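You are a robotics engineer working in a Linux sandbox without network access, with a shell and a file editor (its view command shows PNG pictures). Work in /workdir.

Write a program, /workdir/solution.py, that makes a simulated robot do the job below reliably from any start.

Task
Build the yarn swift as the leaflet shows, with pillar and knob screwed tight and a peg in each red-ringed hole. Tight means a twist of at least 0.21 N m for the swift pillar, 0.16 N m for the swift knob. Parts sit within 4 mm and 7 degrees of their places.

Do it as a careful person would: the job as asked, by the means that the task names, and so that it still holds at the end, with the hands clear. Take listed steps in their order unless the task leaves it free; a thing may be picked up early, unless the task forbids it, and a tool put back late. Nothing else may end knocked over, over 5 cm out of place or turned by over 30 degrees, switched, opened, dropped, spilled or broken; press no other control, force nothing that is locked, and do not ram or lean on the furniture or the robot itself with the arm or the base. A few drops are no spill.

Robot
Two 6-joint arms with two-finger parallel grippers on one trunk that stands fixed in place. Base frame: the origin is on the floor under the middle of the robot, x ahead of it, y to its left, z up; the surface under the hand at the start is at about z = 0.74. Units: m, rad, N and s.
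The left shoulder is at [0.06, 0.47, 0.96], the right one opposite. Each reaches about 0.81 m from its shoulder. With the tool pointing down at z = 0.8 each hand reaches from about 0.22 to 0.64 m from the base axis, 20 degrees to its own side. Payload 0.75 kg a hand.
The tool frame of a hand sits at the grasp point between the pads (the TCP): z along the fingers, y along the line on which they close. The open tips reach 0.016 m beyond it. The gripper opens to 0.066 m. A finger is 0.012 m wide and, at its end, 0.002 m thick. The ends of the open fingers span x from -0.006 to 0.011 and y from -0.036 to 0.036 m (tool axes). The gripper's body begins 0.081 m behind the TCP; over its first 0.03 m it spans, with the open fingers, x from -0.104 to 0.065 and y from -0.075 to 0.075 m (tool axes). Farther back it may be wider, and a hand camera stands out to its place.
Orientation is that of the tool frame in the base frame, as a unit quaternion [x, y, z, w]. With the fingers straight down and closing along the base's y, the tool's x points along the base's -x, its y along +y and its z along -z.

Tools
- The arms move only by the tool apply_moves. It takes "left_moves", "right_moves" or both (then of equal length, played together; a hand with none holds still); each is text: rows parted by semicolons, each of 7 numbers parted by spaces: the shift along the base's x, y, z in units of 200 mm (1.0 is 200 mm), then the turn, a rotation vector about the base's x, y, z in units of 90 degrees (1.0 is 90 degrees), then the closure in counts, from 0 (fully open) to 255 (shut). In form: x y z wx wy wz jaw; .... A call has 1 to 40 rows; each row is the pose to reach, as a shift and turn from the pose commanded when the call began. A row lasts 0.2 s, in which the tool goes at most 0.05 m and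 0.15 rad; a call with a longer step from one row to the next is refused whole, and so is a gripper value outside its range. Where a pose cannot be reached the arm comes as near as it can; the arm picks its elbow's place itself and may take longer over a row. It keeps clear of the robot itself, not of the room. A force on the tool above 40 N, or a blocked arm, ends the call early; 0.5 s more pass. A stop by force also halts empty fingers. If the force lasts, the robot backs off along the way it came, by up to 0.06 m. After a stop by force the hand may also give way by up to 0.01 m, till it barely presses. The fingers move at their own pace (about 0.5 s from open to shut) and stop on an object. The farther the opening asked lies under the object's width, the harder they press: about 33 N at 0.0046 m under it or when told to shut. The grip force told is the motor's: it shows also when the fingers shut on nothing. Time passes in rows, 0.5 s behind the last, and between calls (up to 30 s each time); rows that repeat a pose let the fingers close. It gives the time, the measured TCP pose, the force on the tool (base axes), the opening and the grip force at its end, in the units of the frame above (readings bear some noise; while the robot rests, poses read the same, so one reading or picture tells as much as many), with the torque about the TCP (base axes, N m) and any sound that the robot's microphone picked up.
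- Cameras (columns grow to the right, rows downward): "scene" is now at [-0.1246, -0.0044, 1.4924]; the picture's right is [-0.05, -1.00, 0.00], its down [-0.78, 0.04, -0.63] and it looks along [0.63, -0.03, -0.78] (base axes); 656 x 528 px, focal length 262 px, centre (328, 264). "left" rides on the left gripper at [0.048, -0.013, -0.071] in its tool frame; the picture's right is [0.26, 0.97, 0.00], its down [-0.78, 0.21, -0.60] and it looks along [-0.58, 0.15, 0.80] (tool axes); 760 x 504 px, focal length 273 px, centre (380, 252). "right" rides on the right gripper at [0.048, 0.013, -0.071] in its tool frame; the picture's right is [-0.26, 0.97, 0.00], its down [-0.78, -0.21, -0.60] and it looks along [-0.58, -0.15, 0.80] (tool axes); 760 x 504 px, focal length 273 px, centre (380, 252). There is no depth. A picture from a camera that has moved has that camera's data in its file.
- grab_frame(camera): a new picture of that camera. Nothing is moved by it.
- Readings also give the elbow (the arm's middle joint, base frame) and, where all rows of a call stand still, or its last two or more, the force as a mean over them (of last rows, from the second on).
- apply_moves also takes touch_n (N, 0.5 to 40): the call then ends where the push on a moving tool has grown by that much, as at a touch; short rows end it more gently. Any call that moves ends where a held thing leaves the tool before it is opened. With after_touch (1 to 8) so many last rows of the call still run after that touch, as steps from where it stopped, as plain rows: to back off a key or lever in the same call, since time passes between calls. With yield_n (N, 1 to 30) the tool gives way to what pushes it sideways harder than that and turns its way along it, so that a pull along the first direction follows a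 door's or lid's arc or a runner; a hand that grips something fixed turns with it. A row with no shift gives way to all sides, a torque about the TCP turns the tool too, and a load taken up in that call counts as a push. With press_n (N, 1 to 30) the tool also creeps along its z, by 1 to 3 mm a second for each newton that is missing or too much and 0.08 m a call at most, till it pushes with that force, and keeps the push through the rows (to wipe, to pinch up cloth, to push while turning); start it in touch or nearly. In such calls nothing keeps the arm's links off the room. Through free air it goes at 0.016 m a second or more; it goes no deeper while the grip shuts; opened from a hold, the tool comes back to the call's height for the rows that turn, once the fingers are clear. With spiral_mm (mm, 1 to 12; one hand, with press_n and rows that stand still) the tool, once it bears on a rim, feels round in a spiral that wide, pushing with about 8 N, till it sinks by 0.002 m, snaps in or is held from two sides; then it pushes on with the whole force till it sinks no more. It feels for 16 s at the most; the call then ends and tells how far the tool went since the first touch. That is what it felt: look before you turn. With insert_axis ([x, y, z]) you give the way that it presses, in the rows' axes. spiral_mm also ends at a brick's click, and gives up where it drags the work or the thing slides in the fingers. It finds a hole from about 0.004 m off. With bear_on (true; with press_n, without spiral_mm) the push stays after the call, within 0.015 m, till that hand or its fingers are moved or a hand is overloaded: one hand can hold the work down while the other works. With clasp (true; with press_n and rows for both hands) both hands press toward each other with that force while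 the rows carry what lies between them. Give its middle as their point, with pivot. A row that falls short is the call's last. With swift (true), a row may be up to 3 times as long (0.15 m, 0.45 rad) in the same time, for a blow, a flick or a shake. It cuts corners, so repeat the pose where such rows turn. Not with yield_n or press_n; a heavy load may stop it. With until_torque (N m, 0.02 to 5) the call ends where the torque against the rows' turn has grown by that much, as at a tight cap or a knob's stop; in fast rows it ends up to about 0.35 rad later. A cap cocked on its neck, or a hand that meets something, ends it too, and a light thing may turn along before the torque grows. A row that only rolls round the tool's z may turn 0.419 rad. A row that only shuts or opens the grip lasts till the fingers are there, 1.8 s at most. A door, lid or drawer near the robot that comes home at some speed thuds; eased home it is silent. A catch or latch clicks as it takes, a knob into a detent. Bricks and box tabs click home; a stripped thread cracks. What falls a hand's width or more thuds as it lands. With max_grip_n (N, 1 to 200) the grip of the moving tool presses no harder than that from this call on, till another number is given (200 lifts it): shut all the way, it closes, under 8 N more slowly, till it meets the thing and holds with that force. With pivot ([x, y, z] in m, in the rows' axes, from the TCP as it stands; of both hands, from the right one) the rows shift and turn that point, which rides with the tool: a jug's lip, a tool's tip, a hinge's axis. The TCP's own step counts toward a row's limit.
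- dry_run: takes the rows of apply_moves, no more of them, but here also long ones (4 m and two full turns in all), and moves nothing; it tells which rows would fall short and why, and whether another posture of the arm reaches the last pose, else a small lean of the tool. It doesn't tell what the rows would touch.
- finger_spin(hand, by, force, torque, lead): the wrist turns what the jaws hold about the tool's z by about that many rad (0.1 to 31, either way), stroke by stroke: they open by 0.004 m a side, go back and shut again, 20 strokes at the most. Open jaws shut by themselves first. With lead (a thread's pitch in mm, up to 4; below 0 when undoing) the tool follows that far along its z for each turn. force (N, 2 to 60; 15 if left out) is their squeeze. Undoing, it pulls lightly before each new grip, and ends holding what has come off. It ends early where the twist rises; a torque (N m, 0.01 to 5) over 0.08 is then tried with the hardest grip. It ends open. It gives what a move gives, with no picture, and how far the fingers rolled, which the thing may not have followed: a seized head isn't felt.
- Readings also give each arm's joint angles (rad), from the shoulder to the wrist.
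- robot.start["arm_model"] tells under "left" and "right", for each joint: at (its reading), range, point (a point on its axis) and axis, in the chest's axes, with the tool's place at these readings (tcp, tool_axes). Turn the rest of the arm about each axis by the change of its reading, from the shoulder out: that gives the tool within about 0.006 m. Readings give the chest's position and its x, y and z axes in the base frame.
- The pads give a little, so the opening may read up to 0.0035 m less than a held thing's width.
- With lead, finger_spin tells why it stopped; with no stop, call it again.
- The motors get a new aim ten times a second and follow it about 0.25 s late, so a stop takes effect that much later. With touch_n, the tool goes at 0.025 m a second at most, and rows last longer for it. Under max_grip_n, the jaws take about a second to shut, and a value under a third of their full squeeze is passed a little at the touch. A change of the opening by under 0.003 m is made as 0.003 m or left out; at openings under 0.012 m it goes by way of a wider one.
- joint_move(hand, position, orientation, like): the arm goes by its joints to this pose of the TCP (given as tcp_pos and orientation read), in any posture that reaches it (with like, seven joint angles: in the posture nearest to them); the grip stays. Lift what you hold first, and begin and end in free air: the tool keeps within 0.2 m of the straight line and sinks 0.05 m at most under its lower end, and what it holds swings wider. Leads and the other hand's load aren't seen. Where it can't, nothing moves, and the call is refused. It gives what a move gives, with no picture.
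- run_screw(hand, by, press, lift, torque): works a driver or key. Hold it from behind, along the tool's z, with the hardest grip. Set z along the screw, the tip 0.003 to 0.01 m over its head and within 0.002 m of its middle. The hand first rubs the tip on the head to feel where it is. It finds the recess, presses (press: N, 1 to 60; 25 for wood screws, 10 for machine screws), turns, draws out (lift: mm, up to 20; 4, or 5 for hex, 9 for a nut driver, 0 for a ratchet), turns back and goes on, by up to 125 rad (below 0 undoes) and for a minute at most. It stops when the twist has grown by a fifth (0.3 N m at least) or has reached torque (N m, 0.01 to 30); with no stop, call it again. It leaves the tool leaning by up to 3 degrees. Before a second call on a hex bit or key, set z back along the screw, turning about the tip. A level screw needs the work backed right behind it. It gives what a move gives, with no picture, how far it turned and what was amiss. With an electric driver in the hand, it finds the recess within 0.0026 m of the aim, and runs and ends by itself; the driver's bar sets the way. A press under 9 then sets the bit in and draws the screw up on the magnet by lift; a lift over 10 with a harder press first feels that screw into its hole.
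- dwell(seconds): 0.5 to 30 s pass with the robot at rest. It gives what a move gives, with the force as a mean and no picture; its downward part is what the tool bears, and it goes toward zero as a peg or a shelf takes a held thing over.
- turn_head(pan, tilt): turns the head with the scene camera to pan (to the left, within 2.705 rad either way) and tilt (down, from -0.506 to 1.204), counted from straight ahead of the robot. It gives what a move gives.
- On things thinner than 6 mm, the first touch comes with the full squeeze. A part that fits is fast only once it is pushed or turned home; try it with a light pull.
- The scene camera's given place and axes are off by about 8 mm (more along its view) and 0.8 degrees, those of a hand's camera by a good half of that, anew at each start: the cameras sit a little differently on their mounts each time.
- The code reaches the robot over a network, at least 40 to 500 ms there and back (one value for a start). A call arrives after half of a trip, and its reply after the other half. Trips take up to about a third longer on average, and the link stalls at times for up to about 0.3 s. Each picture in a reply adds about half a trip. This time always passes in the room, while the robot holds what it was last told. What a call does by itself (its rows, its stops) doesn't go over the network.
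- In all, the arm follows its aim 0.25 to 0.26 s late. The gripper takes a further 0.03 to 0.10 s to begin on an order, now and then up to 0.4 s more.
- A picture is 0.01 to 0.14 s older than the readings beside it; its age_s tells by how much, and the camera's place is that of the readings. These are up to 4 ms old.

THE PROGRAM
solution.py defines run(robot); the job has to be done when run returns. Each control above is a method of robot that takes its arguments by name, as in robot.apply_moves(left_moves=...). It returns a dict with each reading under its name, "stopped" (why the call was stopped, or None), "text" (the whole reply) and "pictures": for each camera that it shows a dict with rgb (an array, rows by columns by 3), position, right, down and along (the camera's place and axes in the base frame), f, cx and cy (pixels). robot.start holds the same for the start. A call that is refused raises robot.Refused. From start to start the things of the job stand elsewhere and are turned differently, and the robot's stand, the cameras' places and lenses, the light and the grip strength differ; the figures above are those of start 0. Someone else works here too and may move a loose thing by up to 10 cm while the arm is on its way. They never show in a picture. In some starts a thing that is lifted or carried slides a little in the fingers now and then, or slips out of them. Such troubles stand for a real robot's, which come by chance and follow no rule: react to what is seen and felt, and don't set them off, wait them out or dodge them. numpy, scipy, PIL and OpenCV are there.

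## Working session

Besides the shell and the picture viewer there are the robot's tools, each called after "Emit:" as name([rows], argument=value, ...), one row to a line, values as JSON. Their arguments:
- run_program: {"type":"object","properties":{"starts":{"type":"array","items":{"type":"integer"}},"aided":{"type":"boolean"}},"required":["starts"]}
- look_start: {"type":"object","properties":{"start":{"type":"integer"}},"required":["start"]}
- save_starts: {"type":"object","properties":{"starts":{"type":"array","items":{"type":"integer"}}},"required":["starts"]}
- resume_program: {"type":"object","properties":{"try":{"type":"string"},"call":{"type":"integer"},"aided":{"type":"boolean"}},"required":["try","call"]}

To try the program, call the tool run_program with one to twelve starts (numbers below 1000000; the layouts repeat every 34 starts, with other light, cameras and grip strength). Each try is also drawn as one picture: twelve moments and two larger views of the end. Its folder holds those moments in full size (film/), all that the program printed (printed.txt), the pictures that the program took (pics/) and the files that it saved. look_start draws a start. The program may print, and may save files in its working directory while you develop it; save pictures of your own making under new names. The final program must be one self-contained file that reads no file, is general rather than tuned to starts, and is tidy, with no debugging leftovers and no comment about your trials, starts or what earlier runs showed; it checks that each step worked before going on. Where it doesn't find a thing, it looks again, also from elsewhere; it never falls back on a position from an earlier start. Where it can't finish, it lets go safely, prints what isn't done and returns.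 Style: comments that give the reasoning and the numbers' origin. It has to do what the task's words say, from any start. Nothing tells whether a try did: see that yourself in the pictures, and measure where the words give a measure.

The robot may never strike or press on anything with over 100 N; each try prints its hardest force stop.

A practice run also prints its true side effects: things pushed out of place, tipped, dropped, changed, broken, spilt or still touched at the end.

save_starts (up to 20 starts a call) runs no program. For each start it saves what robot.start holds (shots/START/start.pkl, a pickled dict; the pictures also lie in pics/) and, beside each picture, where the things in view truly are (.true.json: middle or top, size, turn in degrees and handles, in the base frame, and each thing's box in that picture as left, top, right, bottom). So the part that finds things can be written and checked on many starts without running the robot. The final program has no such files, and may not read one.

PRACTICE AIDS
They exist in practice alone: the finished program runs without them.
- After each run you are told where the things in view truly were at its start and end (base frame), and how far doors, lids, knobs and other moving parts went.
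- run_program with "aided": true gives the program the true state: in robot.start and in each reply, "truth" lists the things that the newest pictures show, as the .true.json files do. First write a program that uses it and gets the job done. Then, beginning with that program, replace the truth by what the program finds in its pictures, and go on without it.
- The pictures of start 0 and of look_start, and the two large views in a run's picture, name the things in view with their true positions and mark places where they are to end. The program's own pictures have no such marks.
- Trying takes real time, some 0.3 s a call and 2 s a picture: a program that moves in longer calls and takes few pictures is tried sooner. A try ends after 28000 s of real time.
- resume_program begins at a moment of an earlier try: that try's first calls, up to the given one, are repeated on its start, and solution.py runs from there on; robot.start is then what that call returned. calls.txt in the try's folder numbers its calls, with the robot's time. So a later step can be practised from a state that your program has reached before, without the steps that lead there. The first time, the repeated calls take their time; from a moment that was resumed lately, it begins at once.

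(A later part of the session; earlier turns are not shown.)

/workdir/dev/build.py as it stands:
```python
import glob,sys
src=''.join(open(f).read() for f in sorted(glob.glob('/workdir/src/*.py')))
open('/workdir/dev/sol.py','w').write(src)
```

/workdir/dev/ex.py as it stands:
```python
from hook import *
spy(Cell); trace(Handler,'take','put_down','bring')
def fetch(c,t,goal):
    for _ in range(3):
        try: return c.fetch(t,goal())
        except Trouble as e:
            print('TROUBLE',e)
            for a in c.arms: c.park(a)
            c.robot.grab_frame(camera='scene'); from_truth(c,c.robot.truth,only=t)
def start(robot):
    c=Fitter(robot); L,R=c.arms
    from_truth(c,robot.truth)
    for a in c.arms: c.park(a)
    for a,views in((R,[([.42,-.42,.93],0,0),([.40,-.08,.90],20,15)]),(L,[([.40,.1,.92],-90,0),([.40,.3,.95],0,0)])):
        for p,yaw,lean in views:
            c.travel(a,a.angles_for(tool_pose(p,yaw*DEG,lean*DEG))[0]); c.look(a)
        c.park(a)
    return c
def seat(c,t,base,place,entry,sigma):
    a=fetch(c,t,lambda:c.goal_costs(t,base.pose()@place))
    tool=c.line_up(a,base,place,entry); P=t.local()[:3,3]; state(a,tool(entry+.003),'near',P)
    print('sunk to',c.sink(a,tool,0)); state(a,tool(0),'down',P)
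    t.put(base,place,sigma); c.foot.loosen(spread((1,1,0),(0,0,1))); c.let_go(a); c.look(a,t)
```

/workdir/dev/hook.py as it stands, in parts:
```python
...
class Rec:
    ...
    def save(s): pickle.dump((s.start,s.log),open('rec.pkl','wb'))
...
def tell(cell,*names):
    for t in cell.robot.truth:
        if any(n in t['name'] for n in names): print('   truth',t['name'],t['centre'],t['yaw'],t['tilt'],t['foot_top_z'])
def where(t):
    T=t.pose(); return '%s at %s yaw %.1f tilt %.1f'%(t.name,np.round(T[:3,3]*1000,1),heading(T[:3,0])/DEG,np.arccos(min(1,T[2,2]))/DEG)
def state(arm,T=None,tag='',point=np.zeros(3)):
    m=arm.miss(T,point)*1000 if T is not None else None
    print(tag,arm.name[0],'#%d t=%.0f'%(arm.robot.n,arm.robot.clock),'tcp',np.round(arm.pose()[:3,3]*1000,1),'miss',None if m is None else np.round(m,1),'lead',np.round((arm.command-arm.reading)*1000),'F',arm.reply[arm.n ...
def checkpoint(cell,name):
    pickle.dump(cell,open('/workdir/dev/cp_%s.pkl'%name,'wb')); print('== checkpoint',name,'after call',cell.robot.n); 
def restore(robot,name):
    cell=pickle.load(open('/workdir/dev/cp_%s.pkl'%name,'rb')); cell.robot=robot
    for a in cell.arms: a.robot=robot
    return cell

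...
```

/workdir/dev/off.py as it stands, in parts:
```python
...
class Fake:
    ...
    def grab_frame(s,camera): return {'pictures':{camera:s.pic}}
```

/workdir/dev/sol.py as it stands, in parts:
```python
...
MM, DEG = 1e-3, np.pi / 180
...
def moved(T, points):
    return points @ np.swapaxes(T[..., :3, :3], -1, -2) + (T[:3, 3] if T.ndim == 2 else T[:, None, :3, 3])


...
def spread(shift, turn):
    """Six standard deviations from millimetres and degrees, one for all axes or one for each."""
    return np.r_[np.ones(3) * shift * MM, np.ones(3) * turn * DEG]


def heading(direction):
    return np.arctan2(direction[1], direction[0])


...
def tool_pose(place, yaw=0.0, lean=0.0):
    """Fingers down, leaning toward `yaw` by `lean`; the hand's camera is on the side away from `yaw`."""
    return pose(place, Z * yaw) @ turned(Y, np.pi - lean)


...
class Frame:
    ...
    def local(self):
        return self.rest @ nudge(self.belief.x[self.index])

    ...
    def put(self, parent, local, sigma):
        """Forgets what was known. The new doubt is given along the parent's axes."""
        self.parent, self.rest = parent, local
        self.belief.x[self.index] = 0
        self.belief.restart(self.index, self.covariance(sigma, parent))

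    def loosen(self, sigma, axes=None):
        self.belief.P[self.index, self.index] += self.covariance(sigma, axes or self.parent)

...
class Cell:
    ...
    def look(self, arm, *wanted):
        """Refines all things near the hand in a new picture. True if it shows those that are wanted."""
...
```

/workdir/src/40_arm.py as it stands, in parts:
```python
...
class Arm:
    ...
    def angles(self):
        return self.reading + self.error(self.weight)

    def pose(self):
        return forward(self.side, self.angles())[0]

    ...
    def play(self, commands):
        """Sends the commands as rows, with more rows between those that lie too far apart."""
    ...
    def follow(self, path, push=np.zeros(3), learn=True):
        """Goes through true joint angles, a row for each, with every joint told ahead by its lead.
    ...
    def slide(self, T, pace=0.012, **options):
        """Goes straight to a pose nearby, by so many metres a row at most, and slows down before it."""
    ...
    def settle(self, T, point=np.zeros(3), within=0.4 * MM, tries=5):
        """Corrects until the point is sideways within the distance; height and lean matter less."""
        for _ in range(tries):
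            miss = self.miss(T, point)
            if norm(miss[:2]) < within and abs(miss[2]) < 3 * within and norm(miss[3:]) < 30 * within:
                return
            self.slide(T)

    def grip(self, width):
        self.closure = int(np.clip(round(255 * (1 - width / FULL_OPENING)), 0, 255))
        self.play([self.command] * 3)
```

View /workdir/start0/pics/000_scene.png

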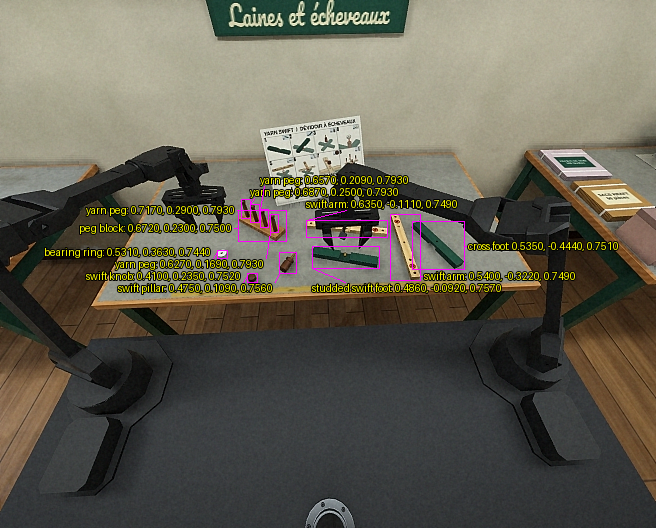

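```bash
cd /workdir; cat runs/017_start5/printed.txt | cut -c1-220 | tail -40; echo; cat runs/018_start5/printed.txt | cut -c1-220 | tail -70; cat dev/x_pillar.py; cat runs/017_start5/calls.txt | tail -30 | cut -c1-200
```

```text
>> bring #97 t=0 left T[389. -12. 762.] z[-0. -0.  1.] 0.052000000000000005 2.8
   look 101 l foot 90/89/98 z2.2 d2.0 | cross 85/62/81 z3.9 d1.8 | pillar 73/82/85 z0.4 d0.0 | ring 76/59/100 z0.7 d0.4
   look 103 l foot 96/92/95 z1.8 d0.8 | cross 98/97/81 z2.7 d1.0 | pillar 78/80/83 z1.1 d0.2 | **ring 65/44/100 z0.3 d0.1
near l #104 t=160 tcp [388.5 -11.2 812. ] miss [-0.   0.1  0.5  5.5  3.5 -3.9] lead [  5.  -8. -23.  -2.  12.  -6.] F [0.9, -1.9, 0.8] T [0.03, 0.06, 0.05] w 0.0286
sunk 0.011387652178737828
down l #106 t=163 tcp [389.4 -12.1 808.9] miss [ -0.8   0.9 -11.4   2.7   2.   -0.6] lead [-0. -7. -2. -0. -9. -2.] F [-1.8, 3.7, 5.5] T [0.11, 0.04, 0.02] w 0.0286
   look 107 l foot 90/79/99 z3.3 d1.4 | cross 97/95/82 z2.5 d0.9 | pillar 79/80/81 z1.0 d0.1
   truth studded swift foot [0.388, -0.013, 0.757] 89.0 0 [0.74, 0.774]
   truth swift pillar [0.389, -0.014, 0.818] -106.0 1 [0.773, 0.863]
== checkpoint d after call 107
turn l #108 t=166 tcp [388.4 -11.6 803.2] miss [   1.7   -0.4   -5.8    4.9   -4.5 1390.8] lead [ -0. -10. -17.  -1.   7. -10.] F [0.2, 1.0, 0.6] T [0.01, -0.09, 0.02] w 0.0286
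turn l #109 t=167 tcp [387.8 -11.1 802.8] miss [   1.9   -2.5   -5.3   11.5  -17.1 2787.8] lead [ -0. -16.  -5.  -1.  -6. -13.] F [-2.5, 2.2, 0.0] T [0.0, 0.03, 0.02] w 0.0286
turn l #110 t=169 tcp [388.3 -11.7 801.6] miss [   -0.1    -1.6    -4.1    -6.3     6.3 -2093.5] lead [ -0. -17.  -7.  -0.   2. -11.] F [2.5, -3.8, 2.2] T [-0.1, 0.05, 0.06] w 0.0286
turn l #111 t=170 tcp [388.8 -10.6 801.6] miss [  -0.5   -1.2   -4.1   -4.8   -2.  -695.9] lead [  2. -17.  -8.  -1.  -1. -12.] F [-2.7, 4.1, -0.1] T [-0.16, 0.0, 0.1] w 0.0286
   look 112 l **foot 3/1/53 z0.5 d0.6 | **cross 4/2/68 z1.0 d1.2 | pillar 70/79/77 z1.7 d0.1 | **knob 65/56/89 z3.3 d3.9
   truth studded swift foot [0.389, -0.012, 0.757] 75.0 1 [0.74, 0.775]
   truth swift pillar [0.39, -0.012, 0.811] -65.0 1 [0.766, 0.856]
== checkpoint e after call 112

open l #114 t=173 tcp [389.6 -11.5 802.1] miss None lead [ -0. -22. -16.  -0.   9.   3.] F [3.9, -5.3, -0.4] T [0.03, 0.04, 0.04] w 0.0465
back l #116 t=178 tcp [389.6 -10.3 799.4] miss None lead [  6. -36. -13.  -1.   7.  -1.] F [3.6, -4.1, -1.9] T [-0.02, 0.0, 0.02] w 0.0465
shut l #117 t=180 tcp [389.3 -10.4 799.6] miss None lead [  5. -36. -13.  -1.   6.  -1.] F [3.8, -5.7, 0.2] T [-0.05, 0.0, 0.02] w 0.0286
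press l #118 t=182 tcp [388.4  -9.3 796.7] miss None lead [-0. 34.  7.  0. 12. -0.] F [2.5, -4.0, 21.4] T [0.02, 0.04, 0.02] w 0.0286
  turn l #119 t=183 tcp [388.9  -9.6 796.4] miss None lead [ 0. 26. 22.  1.  2. -5.] F [2.6, -4.2, 19.7] T [-0.16, -0.21, 0.04] w 0.0286
  turn l #120 t=185 tcp [388.8 -10.2 796.3] miss None lead [ -0.  24.  25.   0.   1. -13.] F [4.0, -6.5, 18.9] T [0.07, 0.03, 0.07] w 0.0286
  turn l #121 t=186 tcp [388.  -10.1 795.9] miss None lead [ -1.  29.  15.  -0.   9. -10.] F [2.5, -4.7, 20.3] T [-0.02, -0.19, 0.04] w 0.0286
  turn l #122 t=188 tcp [388.   -9.6 795.8] miss None lead [ -1.  28.  16.  -0.   5. -10.] F [-1.7, 1.6, 18.1] T [-0.22, -0.07, 0.04] w 0.0286
   truth studded swift foot [0.388, -0.01, 0.757] 75.0 0 [0.74, 0.774]
   truth swift pillar [0.388, -0.01, 0.81] -65.0 0 [0.766, 0.855]
open l #125 t=191 tcp [388.4  -9.7 797.3] miss None lead [  0. -23. -14.   0.   3.   5.] F [1.7, -1.5, -0.6] T [0.09, 0.07, -0.02] w 0.0465
back l #127 t=196 tcp [389.4 -10.  799.3] miss None lead [  0. -42.  -5.   2.   0.  -5.] F [4.0, -5.8, -1.3] T [-0.08, 0.0, 0.04] w 0.0465
shut l #128 t=198 tcp [388.6 -10.  799.9] miss None lead [ -0. -38. -12.   1.   3.  -1.] F [5.2, -8.6, 0.0] T [-0.01, -0.02, 0.02] w 0.0286
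press l #129 t=200 tcp [388.1  -9.4 797.1] miss None lead [ 0. 30. 11.  2. 13. -2.] F [1.4, -0.9, 18.2] T [-0.04, -0.02, 0.04] w 0.0286
  turn l #130 t=201 tcp [386.9  -8.6 795.7] miss None lead [ 0. 24. 17. -1.  2. -9.] F [-2.6, 4.3, 18.0] T [-0.52, -0.33, 0.11] w 0.0286
  turn l #131 t=203 tcp [387.1  -6.8 795.2] miss None lead [  2.  22.  20.   0.  -6. -11.] F [-2.3, 4.7, 19.0] T [-0.1, -0.08, 0.06] w 0.0286
  turn l #132 t=204 tcp [389.2  -7.1 795.3] miss None lead [ 2. 23. 20.  7.  1. -9.] F [1.9, -2.5, 18.7] T [-0.21, -0.26, 0.1] w 0.0286
  turn l #133 t=206 tcp [388.9  -8.5 794.7] miss None lead [  3.  21.  20.  -0.   6. -11.] F [4.0, -5.1, 16.2] T [-0.06, 0.03, 0.06] w 0.0286
   truth studded swift foot [0.388, -0.008, 0.757] 75.0 0 [0.74, 0.774]
   truth swift pillar [0.388, -0.008, 0.808] 10.0 0 [0.764, 0.853]
open l #136 t=209 tcp [388.9  -8.9 797. ] miss None lead [  0. -24. -14.   1.   3.   2.] F [1.4, -0.9, -0.2] T [0.04, 0.04, 0.0] w 0.0465
back l #138 t=214 tcp [387.3  -8.9 798.3] miss None lead [  5. -47.  -4.   1.  -8.  -1.] F [0.9, 0.3, -2.6] T [-0.06, -0.01, 0.04] w 0.0465
shut l #139 t=216 tcp [387.1  -9.5 800.6] miss None lead [  4. -38. -13.   1.  -1.   1.] F [-2.3, 4.0, 0.7] T [-0.07, -0.02, 0.09] w 0.0283
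press l #140 t=218 tcp [387.2  -9.7 797.6] miss None lead [-0. 27. 11.  2. 14. -2.] F [2.2, -2.5, 17.3] T [-0.07, -0.07, 0.02] w 0.0286
  turn l #141 t=219 tcp [383.7  -8.2 795.3] miss None lead [ -2.  21.  15.  -3.  -2. -11.] F [-2.1, 4.1, 19.3] T [-0.12, -0.16, 0.07] w 0.0286
  turn l #142 t=221 tcp [384.8  -4.4 794.6] miss None lead [  2.  22.   9.   2.  -8. -16.] F [-3.3, 6.3, 19.4] T [-0.08, -0.03, 0.06] w 0.0286
  turn l #143 t=222 tcp [388.7  -4.7 793.7] miss None lead [  5.  17.  16.   7.  -1. -13.] F [3.4, -4.1, 17.4] T [0.18, 0.03, 0.08] w 0.0286
  turn l #144 t=224 tcp [388.5  -8.1 793.7] miss None lead [  2.  20.  11.   5.  17. -15.] F [2.6, -4.0, 13.9] T [0.02, -0.22, 0.08] w 0.0286
   truth studded swift foot [0.386, -0.007, 0.757] 75.0 0 [0.74, 0.774]
   truth swift pillar [0.386, -0.007, 0.808] 48.0 0 [0.763, 0.852]
open l #147 t=227 tcp [389.2  -8.9 794.3] miss None lead [ -0. -30. -13.   3.   6.   4.] F [5.0, -5.4, 0.1] T [0.03, 0.03, -0.04] w 0.0465
back l #149 t=232 tcp [389.  -10.6 801. ] miss None lead [  6. -40. -21.   3.   7.  -6.] F [0.7, 0.8, -2.6] T [-0.05, -0.07, 0.03] w 0.0465
shut l #150 t=234 tcp [389.5 -12.1 803.8] miss None lead [  5. -40. -13.   2.   4.  -6.] F [3.7, -5.1, 0.1] T [0.0, 0.03, 0.0] w 0.0278
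press l #151 t=235 tcp [388.5 -12.  799.6] miss None lead [-1. 22. 17.  2.  8. -1.] F [3.8, -7.0, 18.3] T [0.11, 0.09, 0.0] w 0.0276
  turn l #152 t=237 tcp [378.3 -11.  793.8] miss None lead [-12.  14.  13.  -7. -12. -10.] F [-5.6, 5.3, 15.6] T [-0.27, -0.27, 0.1] w 0.025
  turn l #153 t=238 tcp [390.2   0.2 792. ] miss None lead [ 12.  14.   6.   5. -16. -11.] F [-0.1, 3.1, 17.5] T [-0.09, 0.12, 0.08] w 0.0242
  turn l #154 t=240 tcp [400.7   0.7 791.1] miss None lead [ 25.  11.  10.  14.  10. -14.] F [1.5, 2.8, 10.8] T [-0.16, -0.44, 0.14] w 0.0242
  turn l #155 t=242 tcp [391.6  -5.8 790.4] miss None lead [ 9. 10.  9.  2. 11. -8.] F [4.1, -4.5, 10.4] T [0.01, -0.13, 0.09] w 0.0242
   truth studded swift foot [0.382, 0.001, 0.757] 53.0 0 [0.74, 0.774]
   truth swift pillar [0.382, 0.001, 0.807] 100.0 0 [0.762, 0.851]
open l #158 t=245 tcp [391.8  -6.1 790.7] miss None lead [  0. -29. -16.   2.   6.   4.] F [1.8, -2.8, -0.9] T [0.0, -0.04, -0.02] w 0.046
back l #160 t=250 tcp [389.6 -11.3 803.6] miss None lead [  6. -41.  -7.   1.   1.  -6.] F [4.7, -6.8, -2.4] T [0.07, 0.02, 0.07] w 0.046
shut l #161 t=252 tcp [389.4 -11.5 803.9] miss None lead [  5. -41.  -7.   3.   1.  -6.] F [5.0, -7.6, 1.4] T [0.08, 0.14, 0.01] w 0.0286
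press l #162 t=253 tcp [389.5 -11.4 800.7] miss None lead [ 1. 26. 13.  1. 11.  1.] F [-1.1, 1.4, 18.0] T [-0.14, -0.05, 0.01] w 0.0286
  turn l #163 t=255 tcp [392.6 -12.  800. ] miss None lead [ 5. 23. 16.  1. 20. -8.] F [5.9, -8.4, 15.2] T [-0.02, 0.03, 0.12] w 0.0286
  turn l #164 t=256 tcp [386.8  -8.7 792.5] miss None lead [  1.  11.  15.  -1.   2. -17.] F [0.6, -2.4, 12.5] T [-0.08, 0.0, 0.28] w 0.0286
  turn l #165 t=258 tcp [394.5   2.  783.2] miss None lead [18. -1.  4. 11.  4. -8.] F [3.7, -1.6, 9.6] T [-0.34, -0.42, 0.28] w 0.0226
   !! call 166 apply_moves stopped in row 4 (left hand): the held thing left the tool; the commanded pose is now the measured one {'stopped in row 4 (left hand)': 'the held thing left the tool; the commanded pose is now 
Traceback (most recent call last):
  File "solution.py", line 5, in run
    try: go(robot)
         ~~^^^^^^^
  File "solution.py", line 18, in go
    a.play([a.command+np.r_[0,0,0,0,0,1.4*a.side]]); state(a,None,'  turn')
    ~~~~~~^^^^^^^^^^^^^^^^^^^^^^^^^^^^^^^^^^^^^^^^^
  File "/workdir/dev/sol.py", line 717, in play
    self.check_arrival()
    ~~~~~~~~~~~~~~~~~~^^
  File "/workdir/dev/sol.py", line 701, in check_arrival
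    raise Trouble(f"the {self.name} arm did not get there: {self.reply['stopped'] or 'out of reach'}")
sol.Trouble: the left arm did not get there: stopped in row 4 (left hand): the held thing left the tool; the commanded pose is now the measured one
import sys; sys.path.insert(0,'/workdir/dev')
from sk import *
def run(robot):
    robot=Rec(robot); robot.n=36
    try: go(robot)
    finally: robot.save()
def go(robot):
    c=restore(robot,'b'); L,R=c.arms
    c.cross.put(c.foot,turned(Z,-np.pi/2),spread((.3,.3,.1),(.3,.3,.7)))
    goto(R,forward(1,PARK(R))[0])
    p=c.pillar
    def side_grasp(lean,h=.022):
        P=p.pose(); return inv(P)@tool_pose(moved(P,Z*h)+Z*.006*np.cos(lean),heading(-P[:3,2]),lean)
    pick(c,L,p,side_grasp(0),.05,.03); tell(c,'pillar')
    put(c,L,p,lying(.44,.56,160*DEG),.05); tell(c,'pillar')
    P=p.pose(); G=inv(P)@tool_pose(moved(P,Z*.022),heading(-P[:3,2]),48*DEG)@pose([0,0,-.005])
    pick(c,L,p,G,.05,.03); tell(c,'pillar')
    # upright, leaning toward -50 deg
    z=(inv(p.local()))[:3,2]; T=pose([.33,.23,TABLE],Z*(20*DEG-heading(z)))
    L.slide(raised(L.pose(),.12)); 
    put(c,L,p,T,.05); tell(c,'pillar')
    P=p.pose(); G=inv(P)@tool_pose(moved(P,Z*.036),-50*DEG)
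    pick(c,L,p,G,.05,.03,up=.08); tell(c,'pillar')
    checkpoint(c,'c')
83 128.8 s grab_frame
84 131.3 s apply_moves
85 132.9 s joint_move
86 134.7 s joint_move
87 136.4 s joint_move
88 137.8 s joint_move
89 138.0 s grab_frame
90 140.3 s apply_moves
91 140.5 s grab_frame
92 142.7 s apply_moves
93 144.1 s apply_moves
94 145.4 s apply_moves
95 147.0 s apply_moves
96 149.6 s apply_moves
97 149.8 s grab_frame
98 151.9 s joint_move
99 153.9 s joint_move
100 155.1 s joint_move
101 155.4 s grab_frame
102 157.6 s apply_moves
103 157.8 s grab_frame
104 159.8 s apply_moves
105 161.5 s apply_moves
106 163.3 s apply_moves
107 163.5 s grab_frame
108 165.5 s apply_moves
109 167.0 s apply_moves
110 168.6 s apply_moves
111 170.1 s apply_moves
112 170.4 s grab_frame
```

```bash
cd /workdir; sed -i 's/^STIFFNESS = .*/STIFFNESS = np.array([70, 185, 165, 43, 68, 7.0])/' src/40_arm.py; python3 dev/build.py
cat > solution.py <<'E'
import sys; sys.path.insert(0,'/workdir/dev')
from ex import *
def run(robot):
    robot=Rec(robot); robot.n=112
    try: go(robot)
    finally: robot.save()
def go(robot):
    c=restore(robot,'e'); a=c.left; p=c.pillar
    def tr(): robot.grab_frame(camera='left'); tell(c,'pillar','studded')
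    a.held=None
    c.foot.loosen(spread((2,2,0),(0,0,12)))
    p.put(c.cross,pose(Z*.026),spread((.3,.3,2),(.5,.5,.1)))
    for stroke in range(5):
        a.follow([a.angles()],learn=False); a.grip(.046)
        q=a.command.copy(); q[5]=2.8; a.play([q]); 
        c.look(a,c.foot,p); print(where(c.foot),where(p),'h',p.local()[2,3]*1000-22)
        R=a.pose(); 
        T=tool_pose(moved(p.pose(),Z*.036),heading(-R[:3,0]))@pose([-.001,0,0])
        a.slide(T); a.settle(T,within=.5*MM,tries=2); state(a,T,'back')
        a.grip(0); state(a,T,'shut')
        a.follow([a.angles()],push=-(6 if stroke<2 else 12)*Z,learn=False); state(a,T,'press')
        n=4 if stroke<2 else 14
        for k in range(n):
            a.play([a.command+np.r_[0,0,0,0,0,5.6/n*a.side]]*2); state(a,None,'  turn')
            if abs(a.command-a.reading)[5]>.022: break
        tr()
        c.foot.loosen(spread((2,2,0),(0,0,6))); p.put(c.cross,pose(Z*(p.local()[2,3]-.001)),spread((.3,.3,1),(.5,.5,.1)))
        if abs(a.command-a.reading)[5]>.022: break
    checkpoint(c,'f')
    for k in range(16):
        a.play([a.command+np.r_[0,0,0,0,0,.05*a.side]]*3); state(a,None,'  tight')
        if k%2: tr()
E
```

```text
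(no output)
```

Emit:
resume_program(try="017_start5", call=112, aided=true)

```text
start 5: the program crashed; ended at 305 s after 94 calls; force stops 0; side effects: none; picture: runs/019_start5/film.png
truly, at the start (base frame, m): studded swift foot middle [0.387, -0.013, 0.757], turned 89.0 degrees; cross foot middle [0.462, -0.479, 0.751], turned 20.0 degrees; bearing ring middle [0.302, 0.141, 0.744], turned 3.0 degrees; swift arm middle [0.434, -0.327, 0.749], turned 2.0 degrees; swift arm middle [0.472, -0.384, 0.749], turned 0.0 degrees; yarn peg middle [0.4, 0.383, 0.793], turned -68.0 degrees; yarn peg middle [0.419, 0.336, 0.793], turned -68.0 degrees; yarn peg middle [0.437, 0.29, 0.793], turned -68.0 degrees; yarn peg middle [0.456, 0.243, 0.793], turned -68.0 degrees; swift pillar middle [0.306, 0.346, 0.756], turned -113.0 degrees; swift knob middle [0.454, 0.146, 0.752], turned -117.0 degrees; peg block middle [0.428, 0.313, 0.75], turned -68.0 degrees; leaflet middle [0.692, 0.068, 0.873], turned -84.0 degrees
truly, at the end (base frame, m): studded swift foot middle [0.352, 0.011, 0.757], turned -12.0 degrees; cross foot middle [0.352, 0.011, 0.751], turned 79.0 degrees; bearing ring middle [0.302, 0.141, 0.744], turned 3.0 degrees; swift arm middle [0.434, -0.327, 0.749], turned 2.0 degrees; swift arm middle [0.472, -0.384, 0.749], turned 0.0 degrees; yarn peg middle [0.4, 0.383, 0.793], turned -68.0 degrees; swift pillar middle [0.352, 0.011, 0.807], turned -59.0 degrees; swift knob middle [0.454, 0.146, 0.752], turned -117.0 degrees; leaflet middle [0.692, 0.068, 0.873], turned -84.0 degrees; peg block middle [0.428, 0.313, 0.75], turned -68.0 degrees
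t=292 tcp [386.   -3.9 798.2] miss None lead [  3.   9.  11.  -1.   8. -11.] F [3.2, -4.2, 11.4] T [0.0, 0.02, 0.29] w 0.0286
  turn l #197 t=293 tcp [385.2  -2.9 796.2] miss None lead [  3.   6.  11.  -1.   4. -12.] F [2.3, -3.1, 10.5] T [-0.05, 0.01, 0.24] w 0.0286
  turn l #198 t=294 tcp [384.3  -1.8 793.7] miss None lead [ 3.  0. 13. -1. -1. -8.] F [-2.1, 2.4, 9.2] T [-0.09, -0.12, 0.22] w 0.0286
  turn l #199 t=295 tcp [382.3  -0.3 791.6] miss None lead [ 2. -1.  8. -2. -4. -3.] F [1.4, -2.7, 12.2] T [0.07, 0.05, 0.05] w 0.0289
  turn l #200 t=297 tcp [382.3   2.  790.3] miss None lead [ 2.  0.  2.  3. -6. -5.] F [-2.1, 1.8, 9.3] T [0.0, -0.06, 0.16] w 0.0276
  turn l #201 t=298 tcp [383.4   3.  789. ] miss None lead [ 5.  0. -3.  4. -1. -1.] F [-0.4, 1.4, 10.0] T [0.02, -0.25, 0.13] w 0.0247
  turn l #202 t=299 tcp [385.1   4.6 789. ] miss None lead [ 8.  0. -3.  5. -2. -3.] F [-4.4, 6.2, 8.1] T [-0.03, -0.42, 0.26] w 0.0237
  turn l #203 t=301 tcp [386.5   5.  787.6] miss None lead [11. -7.  5.  4. -6. -6.] F [-0.9, 2.6, 7.4] T [-0.05, -0.18, 0.32] w 0.0229
  turn l #204 t=302 tcp [386.6   3.3 787.1] miss None lead [  9.  -6.   4.   4.   3. -14.] F [2.8, -3.3, 8.2] T [-0.15, 0.05, 0.36] w 0.0229
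  turn l #205 t=304 tcp [385.7   2.6 786.9] miss None lead [ 9. -7.  4.  1.  4. -8.] F [4.2, -5.6, 6.2] T [0.02, 0.1, 0.27] w 0.0221
   !! call 206 apply_moves stopped in row 2 (left hand): the held thing left the tool; the commanded pose is now the measured one {'stopped in row 2 (left hand)': 'the held thing left the tool; the commanded pose is now the measured one'}
Traceback (most recent call last):
  File "solution.py", line 5, in run
    try: go(robot)
         ~~^^^^^^^
  File "solution.py", line 24, in go
    a.play([a.command+np.r_[0,0,0,0,0,5.6/n*a.side]]*2); state(a,None,'  turn')
    ~~~~~~^^^^^^^^^^^^^^^^^^^^^^^^^^^^^^^^^^^^^^^^^^^^^
  File "/workdir/dev/sol.py", line 717, in play
    self.check_arrival()
    ~~~~~~~~~~~~~~~~~~^^
  File "/workdir/dev/sol.py", line 701, in check_arrival
    raise Trouble(f"the {self.name} arm did not get there: {self.reply['stopped'] or 'out of reach'}")
sol.Trouble: the left arm did not get there: stopped in row 2 (left hand): the held thing left the tool; the commanded pose is now the measured one
```

```bash
cd /workdir; cat runs/019_start5/printed.txt | cut -c1-200 | head -120; ls runs/019_start5/ov
```

```text
   look 116 l **foot 88/78/98 z5.8 d10.3 | **cross 94/14/81 z1.5 d2.5 | pillar 76/79/74 z1.0 d1.2 | block 100/65/97 z1.6 d2.2 | foot 72/67/81 z2.1 d1.5
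studded foot at [387.6 -11.5 739.9] yaw 75.0 tilt 0.0 pillar at [387.6 -11.1 767.2] yaw 165.1 tilt 0.5 h 5.285252859986361
back l #119 t=182 tcp [387.4 -10.2 804.5] miss [-0.   0.4 -1.3 -1.  -0.7  3. ] lead [ -0. -38. -11.  -0.   1.   2.] F [2.3, -3.4, -1.2] T [0.0, 0.02, 0.0] w 0.0465
shut l #120 t=184 tcp [387.7 -10.3 805.1] miss [-0.3  0.5 -1.9  0.   0.1  2.6] lead [  0. -37. -10.  -0.   0.   2.] F [4.2, -5.1, -0.8] T [0.05, 0.09, -0.03] w 0.0286
press l #121 t=186 tcp [387.8 -10.5 804.6] miss [-0.4  0.7 -1.4 -0.9 -0.6  2.9] lead [  0. -10.   4.  -0.   1.  -1.] F [-2.9, 5.4, 4.6] T [-0.18, 0.03, -0.01] w 0.0286
  turn l #122 t=187 tcp [388.9 -10.5 803.8] miss None lead [ 1. -9.  0.  1.  6. -7.] F [2.2, -2.1, 5.4] T [-0.18, 0.04, 0.11] w 0.0286
  turn l #123 t=189 tcp [388.2 -11.2 803.3] miss None lead [ 0. -9. -0. -2.  8. -9.] F [4.9, -7.5, 7.6] T [-0.05, 0.08, 0.09] w 0.0286
  turn l #124 t=191 tcp [386.5 -10.8 803. ] miss None lead [ -2. -10.   1.  -3.   1. -10.] F [-2.9, 2.5, 3.4] T [-0.27, -0.08, 0.09] w 0.0286
  turn l #125 t=192 tcp [386.7  -9.2 802.7] miss None lead [ -1. -10.   0.  -1.  -4.  -7.] F [-2.6, 5.5, 4.5] T [-0.1, -0.12, 0.09] w 0.0286
   truth studded swift foot [0.388, -0.01, 0.757] 75.0 0 [0.74, 0.774]
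   truth swift pillar [0.388, -0.01, 0.809] -26.0 0 [0.765, 0.854]
   look 130 l **foot 93/76/99 z5.8 d11.3 | **cross 97/7/78 z0.9 d1.8 | pillar 74/82/71 z1.3 d2.5 | block 96/63/96 z0.6 d0.8 | **ring 63/54/94 z1.5 d1.0 | foot 81/75/78 z0.7 d1.9
studded foot at [386.1  -8.  739.9] yaw 75.0 tilt 0.0 pillar at [386.   -7.6 766.3] yaw 165.0 tilt 0.5 h 4.412948967717195
back l #131 t=202 tcp [385.5  -6.3 801.3] miss [ 0.3  0.1  1.1 -4.4  3.1  3. ] lead [ -7. -40.  -5.   3.   1.  -4.] F [4.6, -7.4, -1.9] T [0.06, 0.04, 0.05] w 0.0465
shut l #132 t=204 tcp [385.7  -6.3 801.3] miss [ 0.1  0.   1.  -3.1  2.2  3.6] lead [ -6. -39.  -5.   2.   1.  -3.] F [4.8, -8.3, 0.2] T [0.04, 0.05, 0.07] w 0.0281
press l #133 t=205 tcp [385.6  -6.3 801.2] miss [ 0.2  0.   1.1 -1.5 -0.7  3.8] lead [ 0. -9.  1. -1.  2.  0.] F [4.6, -5.3, 6.5] T [0.08, 0.12, 0.04] w 0.0281
  turn l #134 t=207 tcp [386.5  -5.6 800.8] miss None lead [  1.  -8.  -2.   1.   5. -11.] F [-1.7, 2.4, 2.4] T [-0.32, -0.08, 0.08] w 0.0281
  turn l #135 t=209 tcp [383.9  -7.7 800.4] miss None lead [-3. -7. -4. -3.  8. -6.] F [-0.3, 0.2, 3.1] T [-0.07, -0.13, 0.01] w 0.0286
  turn l #136 t=210 tcp [380.2  -6.8 800.4] miss None lead [-8. -8. -2. -3. -7. -5.] F [-4.0, 3.0, 6.2] T [-0.11, -0.07, 0.1] w 0.0286
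  turn l #137 t=212 tcp [384.   -4.4 799.9] miss None lead [-1. -9. -1. -1. -7. -3.] F [-4.7, 6.1, 4.7] T [-0.13, -0.03, 0.1] w 0.0286
   truth studded swift foot [0.386, -0.006, 0.757] 68.0 1 [0.74, 0.775]
   truth swift pillar [0.387, -0.007, 0.809] 12.0 1 [0.764, 0.854]
   look 142 l **foot 68/60/77 z1.6 d2.6 | **cross 93/6/78 z1.3 d1.6 | **pillar 68/75/73 z1.2 d2.2 | block 93/58/97 z0.9 d1.1 | **foot 80/0/98 z6.8 d9.9 | **pillar 67/73/73 z0.8 d2.5
studded foot at [386.1  -8.1 739.9] yaw 75.0 tilt 0.0 pillar at [386.   -7.6 765.3] yaw 165.0 tilt 0.2 h 3.4129489677171954
back l #143 t=222 tcp [385.7  -6.5 802.4] miss [ 0.1 -0.  -1.  -1.  -1.6 -0.1] lead [ -1. -28.  -9.   0.  -4.  -2.] F [-2.3, 2.4, 0.2] T [0.08, 0.06, 0.05] w 0.0465
shut l #144 t=224 tcp [386.6  -7.7 802.8] miss [-0.8  1.1 -1.4  5.4  2.5 -0.3] lead [ -1. -27. -10.  -0.   3.  -2.] F [2.4, -2.8, -0.5] T [0.13, 0.02, 0.01] w 0.0286
press l #145 t=225 tcp [386.4  -7.5 802.2] miss [-0.7  1.  -0.8  2.7  1.  -0.1] lead [-1.  7. 17.  2. -4. -2.] F [-2.3, 3.4, 13.4] T [-0.01, -0.08, 0.02] w 0.0286
  turn l #146 t=226 tcp [385.6  -7.7 802.2] miss None lead [-2. 10. 12.  2. -1. -6.] F [1.8, -3.8, 15.3] T [0.14, 0.11, 0.09] w 0.0286
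  turn l #147 t=227 tcp [384.8  -7.5 801.8] miss None lead [-3. 12.  7.  2.  1. -6.] F [1.4, -3.8, 15.0] T [0.14, 0.12, 0.08] w 0.0286
  turn l #148 t=229 tcp [384.2  -6.9 801.8] miss None lead [-3. 15.  0.  2.  3. -7.] F [0.9, -3.0, 15.1] T [0.19, 0.03, 0.06] w 0.0286
  turn l #149 t=230 tcp [384.1  -6.1 801.6] miss None lead [-3. 16. -2.  2.  1. -4.] F [-2.4, 3.8, 13.3] T [-0.03, -0.12, 0.07] w 0.0286
  turn l #150 t=231 tcp [384.   -5.6 801.6] miss None lead [-2. 14.  2.  2. -5. -7.] F [-4.8, 7.1, 15.5] T [-0.05, -0.06, 0.08] w 0.0286
  turn l #151 t=232 tcp [384.5  -4.9 801.3] miss None lead [  0.  11.   8.  -1. -12.  -4.] F [-0.2, 1.1, 16.8] T [0.15, 0.04, 0.05] w 0.0286
  turn l #152 t=233 tcp [385.   -4.2 801.1] miss None lead [  1.  12.   6.   1. -11.  -5.] F [-4.9, 6.8, 15.2] T [-0.01, -0.05, 0.1] w 0.0286
  turn l #153 t=234 tcp [386.   -4.  800.9] miss None lead [  3.  11.   7.   1. -10.  -5.] F [-2.4, 3.3, 15.1] T [0.16, -0.06, 0.08] w 0.0286
  turn l #154 t=235 tcp [386.6  -4.  801. ] miss None lead [ 3. 11.  7.  1. -8. -2.] F [-1.9, 2.3, 15.3] T [-0.03, -0.05, 0.06] w 0.0286
  turn l #155 t=237 tcp [387.3  -4.3 801. ] miss None lead [ 4. 11.  7.  2. -5. -5.] F [-0.8, 2.1, 12.7] T [0.06, 0.11, 0.09] w 0.0286
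  turn l #156 t=238 tcp [387.8  -5.  800.6] miss None lead [  4.  10.   7.   2.  -0. -11.] F [1.3, -1.0, 13.8] T [0.1, 0.09, 0.08] w 0.0286
  turn l #157 t=239 tcp [388.   -5.5 800.5] miss None lead [ 4.  8. 10.  2. -0. -4.] F [-1.9, 3.9, 11.3] T [-0.17, -0.11, 0.08] w 0.0286
  turn l #158 t=240 tcp [388.1  -6.2 800.2] miss None lead [ 3. 12.  3.  1. 10. -6.] F [3.6, -5.6, 12.2] T [-0.06, 0.14, 0.09] w 0.0286
  turn l #159 t=241 tcp [387.6  -7.  800.3] miss None lead [ 2. 13.  1.  0. 13.  0.] F [0.4, -1.0, 11.1] T [-0.04, -0.1, 0.06] w 0.0286
   truth studded swift foot [0.386, -0.006, 0.757] 68.0 0 [0.74, 0.774]
   truth swift pillar [0.386, -0.006, 0.808] 52.0 0 [0.763, 0.852]
   look 164 l **foot 58/5/77 z1.4 d2.3 | **cross 92/5/80 z1.3 d2.4 | pillar 71/75/73 z1.0 d2.6 | block 100/64/96 z0.8 d1.1 | **foot 69/64/78 z1.1 d1.1
studded foot at [385.4  -5.8 739.9] yaw 72.8 tilt 0.0 pillar at [385.4  -5.3 764.2] yaw 162.9 tilt 0.4 h 2.2268553667487616
back l #167 t=254 tcp [384.8  -3.4 800.7] miss [ 0.3 -0.7 -0.5 -2.4 -0.2  3.4] lead [  6. -12. -19.   2.   5.   4.] F [-4.3, 6.4, -0.3] T [-0.04, 0.03, -0.02] w 0.0465
shut l #168 t=255 tcp [384.6  -3.9 801.2] miss [ 0.5 -0.2 -1.  -2.6  0.8  2.8] lead [  5. -12. -17.   3.   3.   2.] F [2.8, -0.3, 3.1] T [0.12, 0.23, -0.09] w 0.0286
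press l #169 t=257 tcp [384.5  -3.9 801.1] miss [ 0.5 -0.2 -0.9 -3.6 -0.6  2.6] lead [ 0. 11. 11.  1.  1.  0.] F [-0.6, 1.0, 12.4] T [-0.07, -0.17, -0.01] w 0.0286
  turn l #170 t=258 tcp [385.3  -3.8 800.9] miss None lead [ 2. 10. 12.  0.  1.  0.] F [-0.7, 0.5, 11.3] T [0.01, -0.09, 0.09] w 0.0286
  turn l #171 t=259 tcp [386.1  -4.  800.8] miss None lead [ 3. 10. 12.  0.  4. -2.] F [1.9, -2.1, 10.6] T [0.0, 0.02, 0.08] w 0.0286
  turn l #172 t=260 tcp [386.6  -4.4 800.7] miss None lead [ 3. 10. 12.  1.  6. -6.] F [2.6, -4.1, 11.2] T [0.11, 0.09, 0.07] w 0.0286
  turn l #173 t=261 tcp [387.   -4.7 800.7] miss None lead [ 3. 10. 12.  1.  9. -5.] F [1.9, -2.7, 10.1] T [-0.12, 0.0, 0.09] w 0.0286
  turn l #174 t=262 tcp [386.8  -4.9 800.6] miss None lead [ 2. 10. 12.  1.  9. -6.] F [1.2, -2.2, 11.1] T [-0.16, 0.01, 0.08] w 0.0286
  turn l #175 t=264 tcp [386.   -5.4 800.5] miss None lead [ 1.  9. 14.  0.  8. -4.] F [-0.5, 0.8, 11.3] T [-0.19, -0.05, 0.1] w 0.0286
  turn l #176 t=265 tcp [385.6  -5.7 800.5] miss None lead [-0.  7. 17.  1.  4. -6.] F [2.4, -3.4, 11.6] T [-0.1, 0.07, 0.08] w 0.0286
  turn l #177 t=266 tcp [385.   -6.2 800.3] miss None lead [-1.  6. 18. -1.  4. -6.] F [-0.2, 0.1, 11.4] T [-0.14, -0.11, 0.09] w 0.0286
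  turn l #178 t=267 tcp [384.4  -6.  800.4] miss None lead [-2.  8. 16. -2.  4. -6.] F [3.7, -6.8, 13.7] T [0.11, 0.0, 0.05] w 0.0286
  turn l #179 t=268 tcp [383.7  -6.  800.2] miss None lead [-2.  8. 15. -2.  2.  0.] F [2.4, -3.7, 13.5] T [-0.01, -0.12, 0.09] w 0.0286
  turn l #180 t=269 tcp [383.1  -5.4 799.9] miss None lead [-3. 13.  4. -2. 10. -4.] F [3.0, -5.5, 14.5] T [0.01, 0.06, 0.1] w 0.0286
  turn l #181 t=271 tcp [382.9  -4.8 799.8] miss None lead [-3.  8. 14. -2. -3. -5.] F [1.2, -1.7, 14.4] T [-0.13, -0.08, 0.11] w 0.0286
  turn l #182 t=272 tcp [382.8  -4.2 799.4] miss None lead [-3.  8. 12.  1. -3. -4.] F [2.0, -1.9, 14.0] T [0.07, 0.01, 0.07] w 0.0286
  turn l #183 t=273 tcp [383.3  -3.4 799.4] miss None lead [-1. 10.  9. -1. -2. -2.] F [-0.8, 1.1, 12.2] T [0.01, -0.11, 0.09] w 0.0286
   truth studded swift foot [0.385, -0.005, 0.757] 68.0 0 [0.74, 0.774]
   truth swift pillar [0.385, -0.005, 0.807] 91.0 0 [0.762, 0.851]
   look 188 l foot 72/65/78 z1.2 d2.0 | **cross 87/43/81 z5.0 d1.3 | **pillar 67/78/73 z2.3 d1.1 | block 93/59/97 z0.8 d1.1 | pillar 70/77/70 z0.8 d1.2
studded foot at [384.5  -5.3 739.9] yaw 69.6 tilt 0.0 pillar at [384.5  -4.9 763.6] yaw 159.6 tilt 0.5 h 1.6682290347249733
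back l #191 t=285 tcp [383.4  -3.5 799.4] miss [ 0.9 -0.2  0.2 -1.1 -4.7  0.6] lead [  0. -39. -12.  -4.  -1.   4.] F [-0.3, 1.2, -1.8] T [-0.04, -0.01, 0.05] w 0.0465
shut l #192 t=287 tcp [383.9  -3.8 799.6] miss [ 0.4  0.2 -0.1  0.2 -2.5  0.8] lead [  0. -39. -11.  -3.   0.   4.] F [-0.6, -0.2, -0.2] T [0.03, -0.04, 0.04] w 0.0286
press l #193 t=288 tcp [384.3  -3.7 799.4] miss [0.  0.  0.2 0.2 0.2 2.1] lead [-0. 11. 11.  2.  1.  2.] F [1.8, -3.5, 14.3] T [0.1, 0.1, -0.04] w 0.0286
  turn l #194 t=290 tcp [385.   -3.5 799.2] miss None lead [ 1. 10. 13.  1.  1. -5.] F [-1.9, 2.2, 13.0] T [-0.05, -0.06, 0.06] w 0.0286
  turn l #195 t=291 tcp [385.6  -3.7 799. ] miss None lead [ 2. 10. 13.  2.  3. -6.] F [1.3, -0.9, 10.8] T [0.03, 0.03, 0.12] w 0.0286
  turn l #196 t=292 tcp [386.   -3.9 798.2] miss None lead [  3.   9.  11.  -1.   8. -11.] F [3.2, -4.2, 11.4] T [0.0, 0.02, 0.29] w 0.0286
  turn l #197 t=293 tcp [385.2  -2.9 796.2] miss None lead [  3.   6.  11.  -1.   4. -12.] F [2.3, -3.1, 10.5] T [-0.05, 0.01, 0.24] w 0.0286
  turn l #198 t=294 tcp [384.3  -1.8 793.7] miss None lead [ 3.  0. 13. -1. -1. -8.] F [-2.1, 2.4, 9.2] T [-0.09, -0.12, 0.22] w 0.0286
  turn l #199 t=295 tcp [382.3  -0.3 791.6] miss None lead [ 2. -1.  8. -2. -4. -3.] F [1.4, -2.7, 12.2] T [0.07, 0.05, 0.05] w 0.0289
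  turn l #200 t=297 tcp [382.3   2.  790.3] miss None lead [ 2.  0.  2.  3. -6. -5.] F [-2.1, 1.8, 9.3] T [0.0, -0.06, 0.16] w 0.0276
  turn l #201 t=298 tcp [383.4   3.  789. ] miss None lead [ 5.  0. -3.  4. -1. -1.] F [-0.4, 1.4, 10.0] T [0.02, -0.25, 0.13] w 0.0247
  turn l #202 t=299 tcp [385.1   4.6 789. ] miss None lead [ 8.  0. -3.  5. -2. -3.] F [-4.4, 6.2, 8.1] T [-0.03, -0.42, 0.26] w 0.0237
  turn l #203 t=301 tcp [386.5   5.  787.6] miss None lead [11. -7.  5.  4. -6. -6.] F [-0.9, 2.6, 7.4] T [-0.05, -0.18, 0.32] w 0.0229
  turn l #204 t=302 tcp [386.6   3.3 787.1] miss None lead [  9.  -6.   4.   4.   3. -14.] F [2.8, -3.3, 8.2] T [-0.15, 0.05, 0.36] w 0.0229
  turn l #205 t=304 tcp [385.7   2.6 786.9] miss None lead [ 9. -7.  4.  1.  4. -8.] F [4.2, -5.6, 6.2] T [0.02, 0.1, 0.27] w 0.0221
   !! call 206 apply_moves stopped in row 2 (left hand): the held thing left the tool; the commanded pose is now the measured one {'stopped in row 2 (left hand)': 'the held thing left the tool; the co
Traceback (most recent call last):
  File "solution.py", line 5, in run
    try: go(robot)
         ~~^^^^^^^
  File "solution.py", line 24, in go
    a.play([a.command+np.r_[0,0,0,0,0,5.6/n*a.side]]*2); state(a,None,'  turn')
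    ~~~~~~^^^^^^^^^^^^^^^^^^^^^^^^^^^^^^^^^^^^^^^^^^^^^
  File "/workdir/dev/sol.py", line 717, in play
    self.check_arrival()
    ~~~~~~~~~~~~~~~~~~^^
  File "/workdir/dev/sol.py", line 701, in check_arrival
    raise Trouble(f"the {self.name} arm did not get there: {self.reply['stopped'] or 'out of reach'}")
sol.Trouble: the left arm did not get there: stopped in row 2 (left hand): the held thing left the tool; the commanded pose is now the measured one
116.jpg
130.jpg
142.jpg
164.jpg
188.jpg
```

```bash
cd /workdir; cat > solution.py <<'E'
import sys; sys.path.insert(0,'/workdir/dev')
from ex import *
def run(robot):
    def show(r,tag):
        t={x['name']:x for x in robot.grab_frame(camera='scene')['truth']}
        f=t.get('studded swift foot',{}); p=t.get('swift pillar',{})
        print(tag,r['left_tcp_pos'],r['left_joint angles'][-1],'F',r['left_wrist_force'],'T',r['left_torque'],r['left_width'],r['left_grasp_force'],'foot',f.get('centre'),f.get('yaw'),'pillar',p.get('centre'),p.get('yaw'))
    R=Rotation.from_quat(robot.start['left_orientation']).as_matrix(); z=R[:,2]
    show(robot.start,'0')
    for k in range(18):
        w=z*0.04/(np.pi/2)
        r=robot.apply_moves(left_moves='; '.join(['0 0 0 %f %f %f 255'%tuple(w)]*5)); show(r,k)
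    print(r['text'])
    print(robot.grab_frame(camera='scene')['truth'])
E
```

```text
(no output)
```

Emit:
resume_program(try="019_start5", call=195, aided=true)

```text
start 5: the program ran to its end; ended at 329 s after 38 calls; force stops 0; side effects: swift pillar is still touched; picture: runs/020_start5/film.png
truly, at the start (base frame, m): studded swift foot middle [0.387, -0.013, 0.757], turned 89.0 degrees; cross foot middle [0.462, -0.479, 0.751], turned 20.0 degrees; bearing ring middle [0.302, 0.141, 0.744], turned 3.0 degrees; swift arm middle [0.434, -0.327, 0.749], turned 2.0 degrees; swift arm middle [0.472, -0.384, 0.749], turned 0.0 degrees; yarn peg middle [0.4, 0.383, 0.793], turned -68.0 degrees; yarn peg middle [0.419, 0.336, 0.793], turned -68.0 degrees; yarn peg middle [0.437, 0.29, 0.793], turned -68.0 degrees; yarn peg middle [0.456, 0.243, 0.793], turned -68.0 degrees; swift pillar middle [0.306, 0.346, 0.756], turned -113.0 degrees; swift knob middle [0.454, 0.146, 0.752], turned -117.0 degrees; peg block middle [0.428, 0.313, 0.75], turned -68.0 degrees; leaflet middle [0.692, 0.068, 0.873], turned -84.0 degrees
truly, at the end (base frame, m): studded swift foot middle [0.384, -0.004, 0.757], turned 67.0 degrees; cross foot middle [0.384, -0.004, 0.751], turned 158.0 degrees; bearing ring middle [0.302, 0.141, 0.744], turned 3.0 degrees; swift arm middle [0.434, -0.327, 0.749], turned 2.0 degrees; swift arm middle [0.472, -0.384, 0.749], turned 0.0 degrees; swift pillar middle [0.384, -0.004, 0.807], turned 25.0 degrees; swift knob middle [0.454, 0.146, 0.752], turned -117.0 degrees; leaflet middle [0.692, 0.068, 0.873], turned -84.0 degrees; peg block middle [0.428, 0.313, 0.75], turned -68.0 degrees

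16 [0.3839, -0.0056, 0.7957] 1.321 F [-0.8, 2.1, 9.4] T [-0.2, -0.19, 0.1] 0.0286 33.3 foot [0.384, -0.004, 0.757] 67.0 pillar [0.384, -0.004, 0.807] 25.0
17 [0.3838, -0.0058, 0.7954] 1.283 F [3.1, -4.7, 11.3] T [-0.07, 0.08, 0.23] 0.0286 32.9 foot [0.384, -0.004, 0.757] 67.0 pillar [0.384, -0.004, 0.807] 25.0
clock: 328.7
left_tcp_pos: [0.3838, -0.0058, 0.7954]
left_orientation: [-0.149, 0.989, -0.001, 0.01]
left_wrist_force: [3.1, -4.7, 11.3]
left_mean force: [2.0, -3.38, 10.52]
left_torque: [-0.07, 0.08, 0.23]
left_width: 0.0286
left_grasp_force: 32.9
left_joint angles: [0.979, 0.995, 0.0, 0.841, -0.017, 1.295, 1.283]
left_elbow: [0.218, 0.2341, 1.0742]
right_tcp_pos: [0.3547, -0.5765, 1.0274]
right_orientation: [0.03, 0.999, 0.037, -0.021]
right_wrist_force: [-0.8, -0.2, -0.2]
right_mean force: [-0.05, -0.19, 0.06]
right_torque: [0.03, 0.02, 0.01]
right_width: 0.0512
right_grasp_force: 0.0
right_joint angles: [-0.382, -0.101, 0.0, 1.799, 0.054, 1.51, -0.326]
right_elbow: [0.0872, -0.4809, 1.2651]
left joints allow a turn about the tool's z of: [4.189, -1.745]
chest position: [-0.0001, -0.0001, 0.96]
chest axes: [[1.0, 0.0, 0.0001], [0.0, 1.0, 0.0], [-0.0001, 0.0, 1.0]]
head pan, tilt: [-0.047, 0.747]
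[{'name': 'studded swift foot', 'centre': [0.384, -0.004, 0.757], 'size': [0.24, 0.036, 0.034], 'yaw': 67.0, 'tilt': 0, 'foot_top_z': [0.74, 0.774]}, {'name': 'cross foot', 'centre': [0.384, -0.004, 0.751], 'size': [0.24, 0.036, 0.022], 'yaw': 158.0, 'tilt': 180, 'foot_top_z': [0.74, 0.762]}, {'name': 'bearing ring', 'centre': [0.302, 0.141, 0.744], 'size': [0.034, 0.034, 0.009], 'yaw': 3.0, 'tilt': 0, 'foot_top_z': [0.74, 0.749]}, {'name': 'swift arm', 'centre': [0.434, -0.327, 0.749], 'size': [0.32, 0.03, 0.018], 'yaw': 2.0, 'tilt': 0, 'foot_top_z': [0.74, 0.758]}, {'name': 'swift arm', 'centre': [0.472, -0.384, 0.749], 'size': [0.32, 0.03, 0.018], 'yaw': 0.0, 'tilt': 180, 'foot_top_z': [0.74, 0.758]}, {'name': 'swift pillar', 'centre': [0.384, -0.004, 0.807], 'size': [0.032, 0.032, 0.089], 'yaw': 25.0, 'tilt': 0, 'foot_top_z': [0.762, 0.851]}, {'name': 'swift knob', 'centre': [0.454, 0.146, 0.752], 'size': [0.028, 0.028, 0.024], 'yaw': -117.0, 'tilt': 0, 'foot_top_z': [0.74, 0.764]}, {'name': 'leaflet', 'centre': [0.692, 0.068, 0.873], 'size': [0.42, 0.193, 0.265], 'yaw': -84.0, 'tilt': 0, 'foot_top_z': [0.74, 1.005]}, {'name': 'peg block', 'centre': [0.428, 0.313, 0.75], 'size': [0.2, 0.06, 0.02], 'yaw': -68.0, 'tilt': 0, 'foot_top_z': [0.74, 0.76]}]
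```

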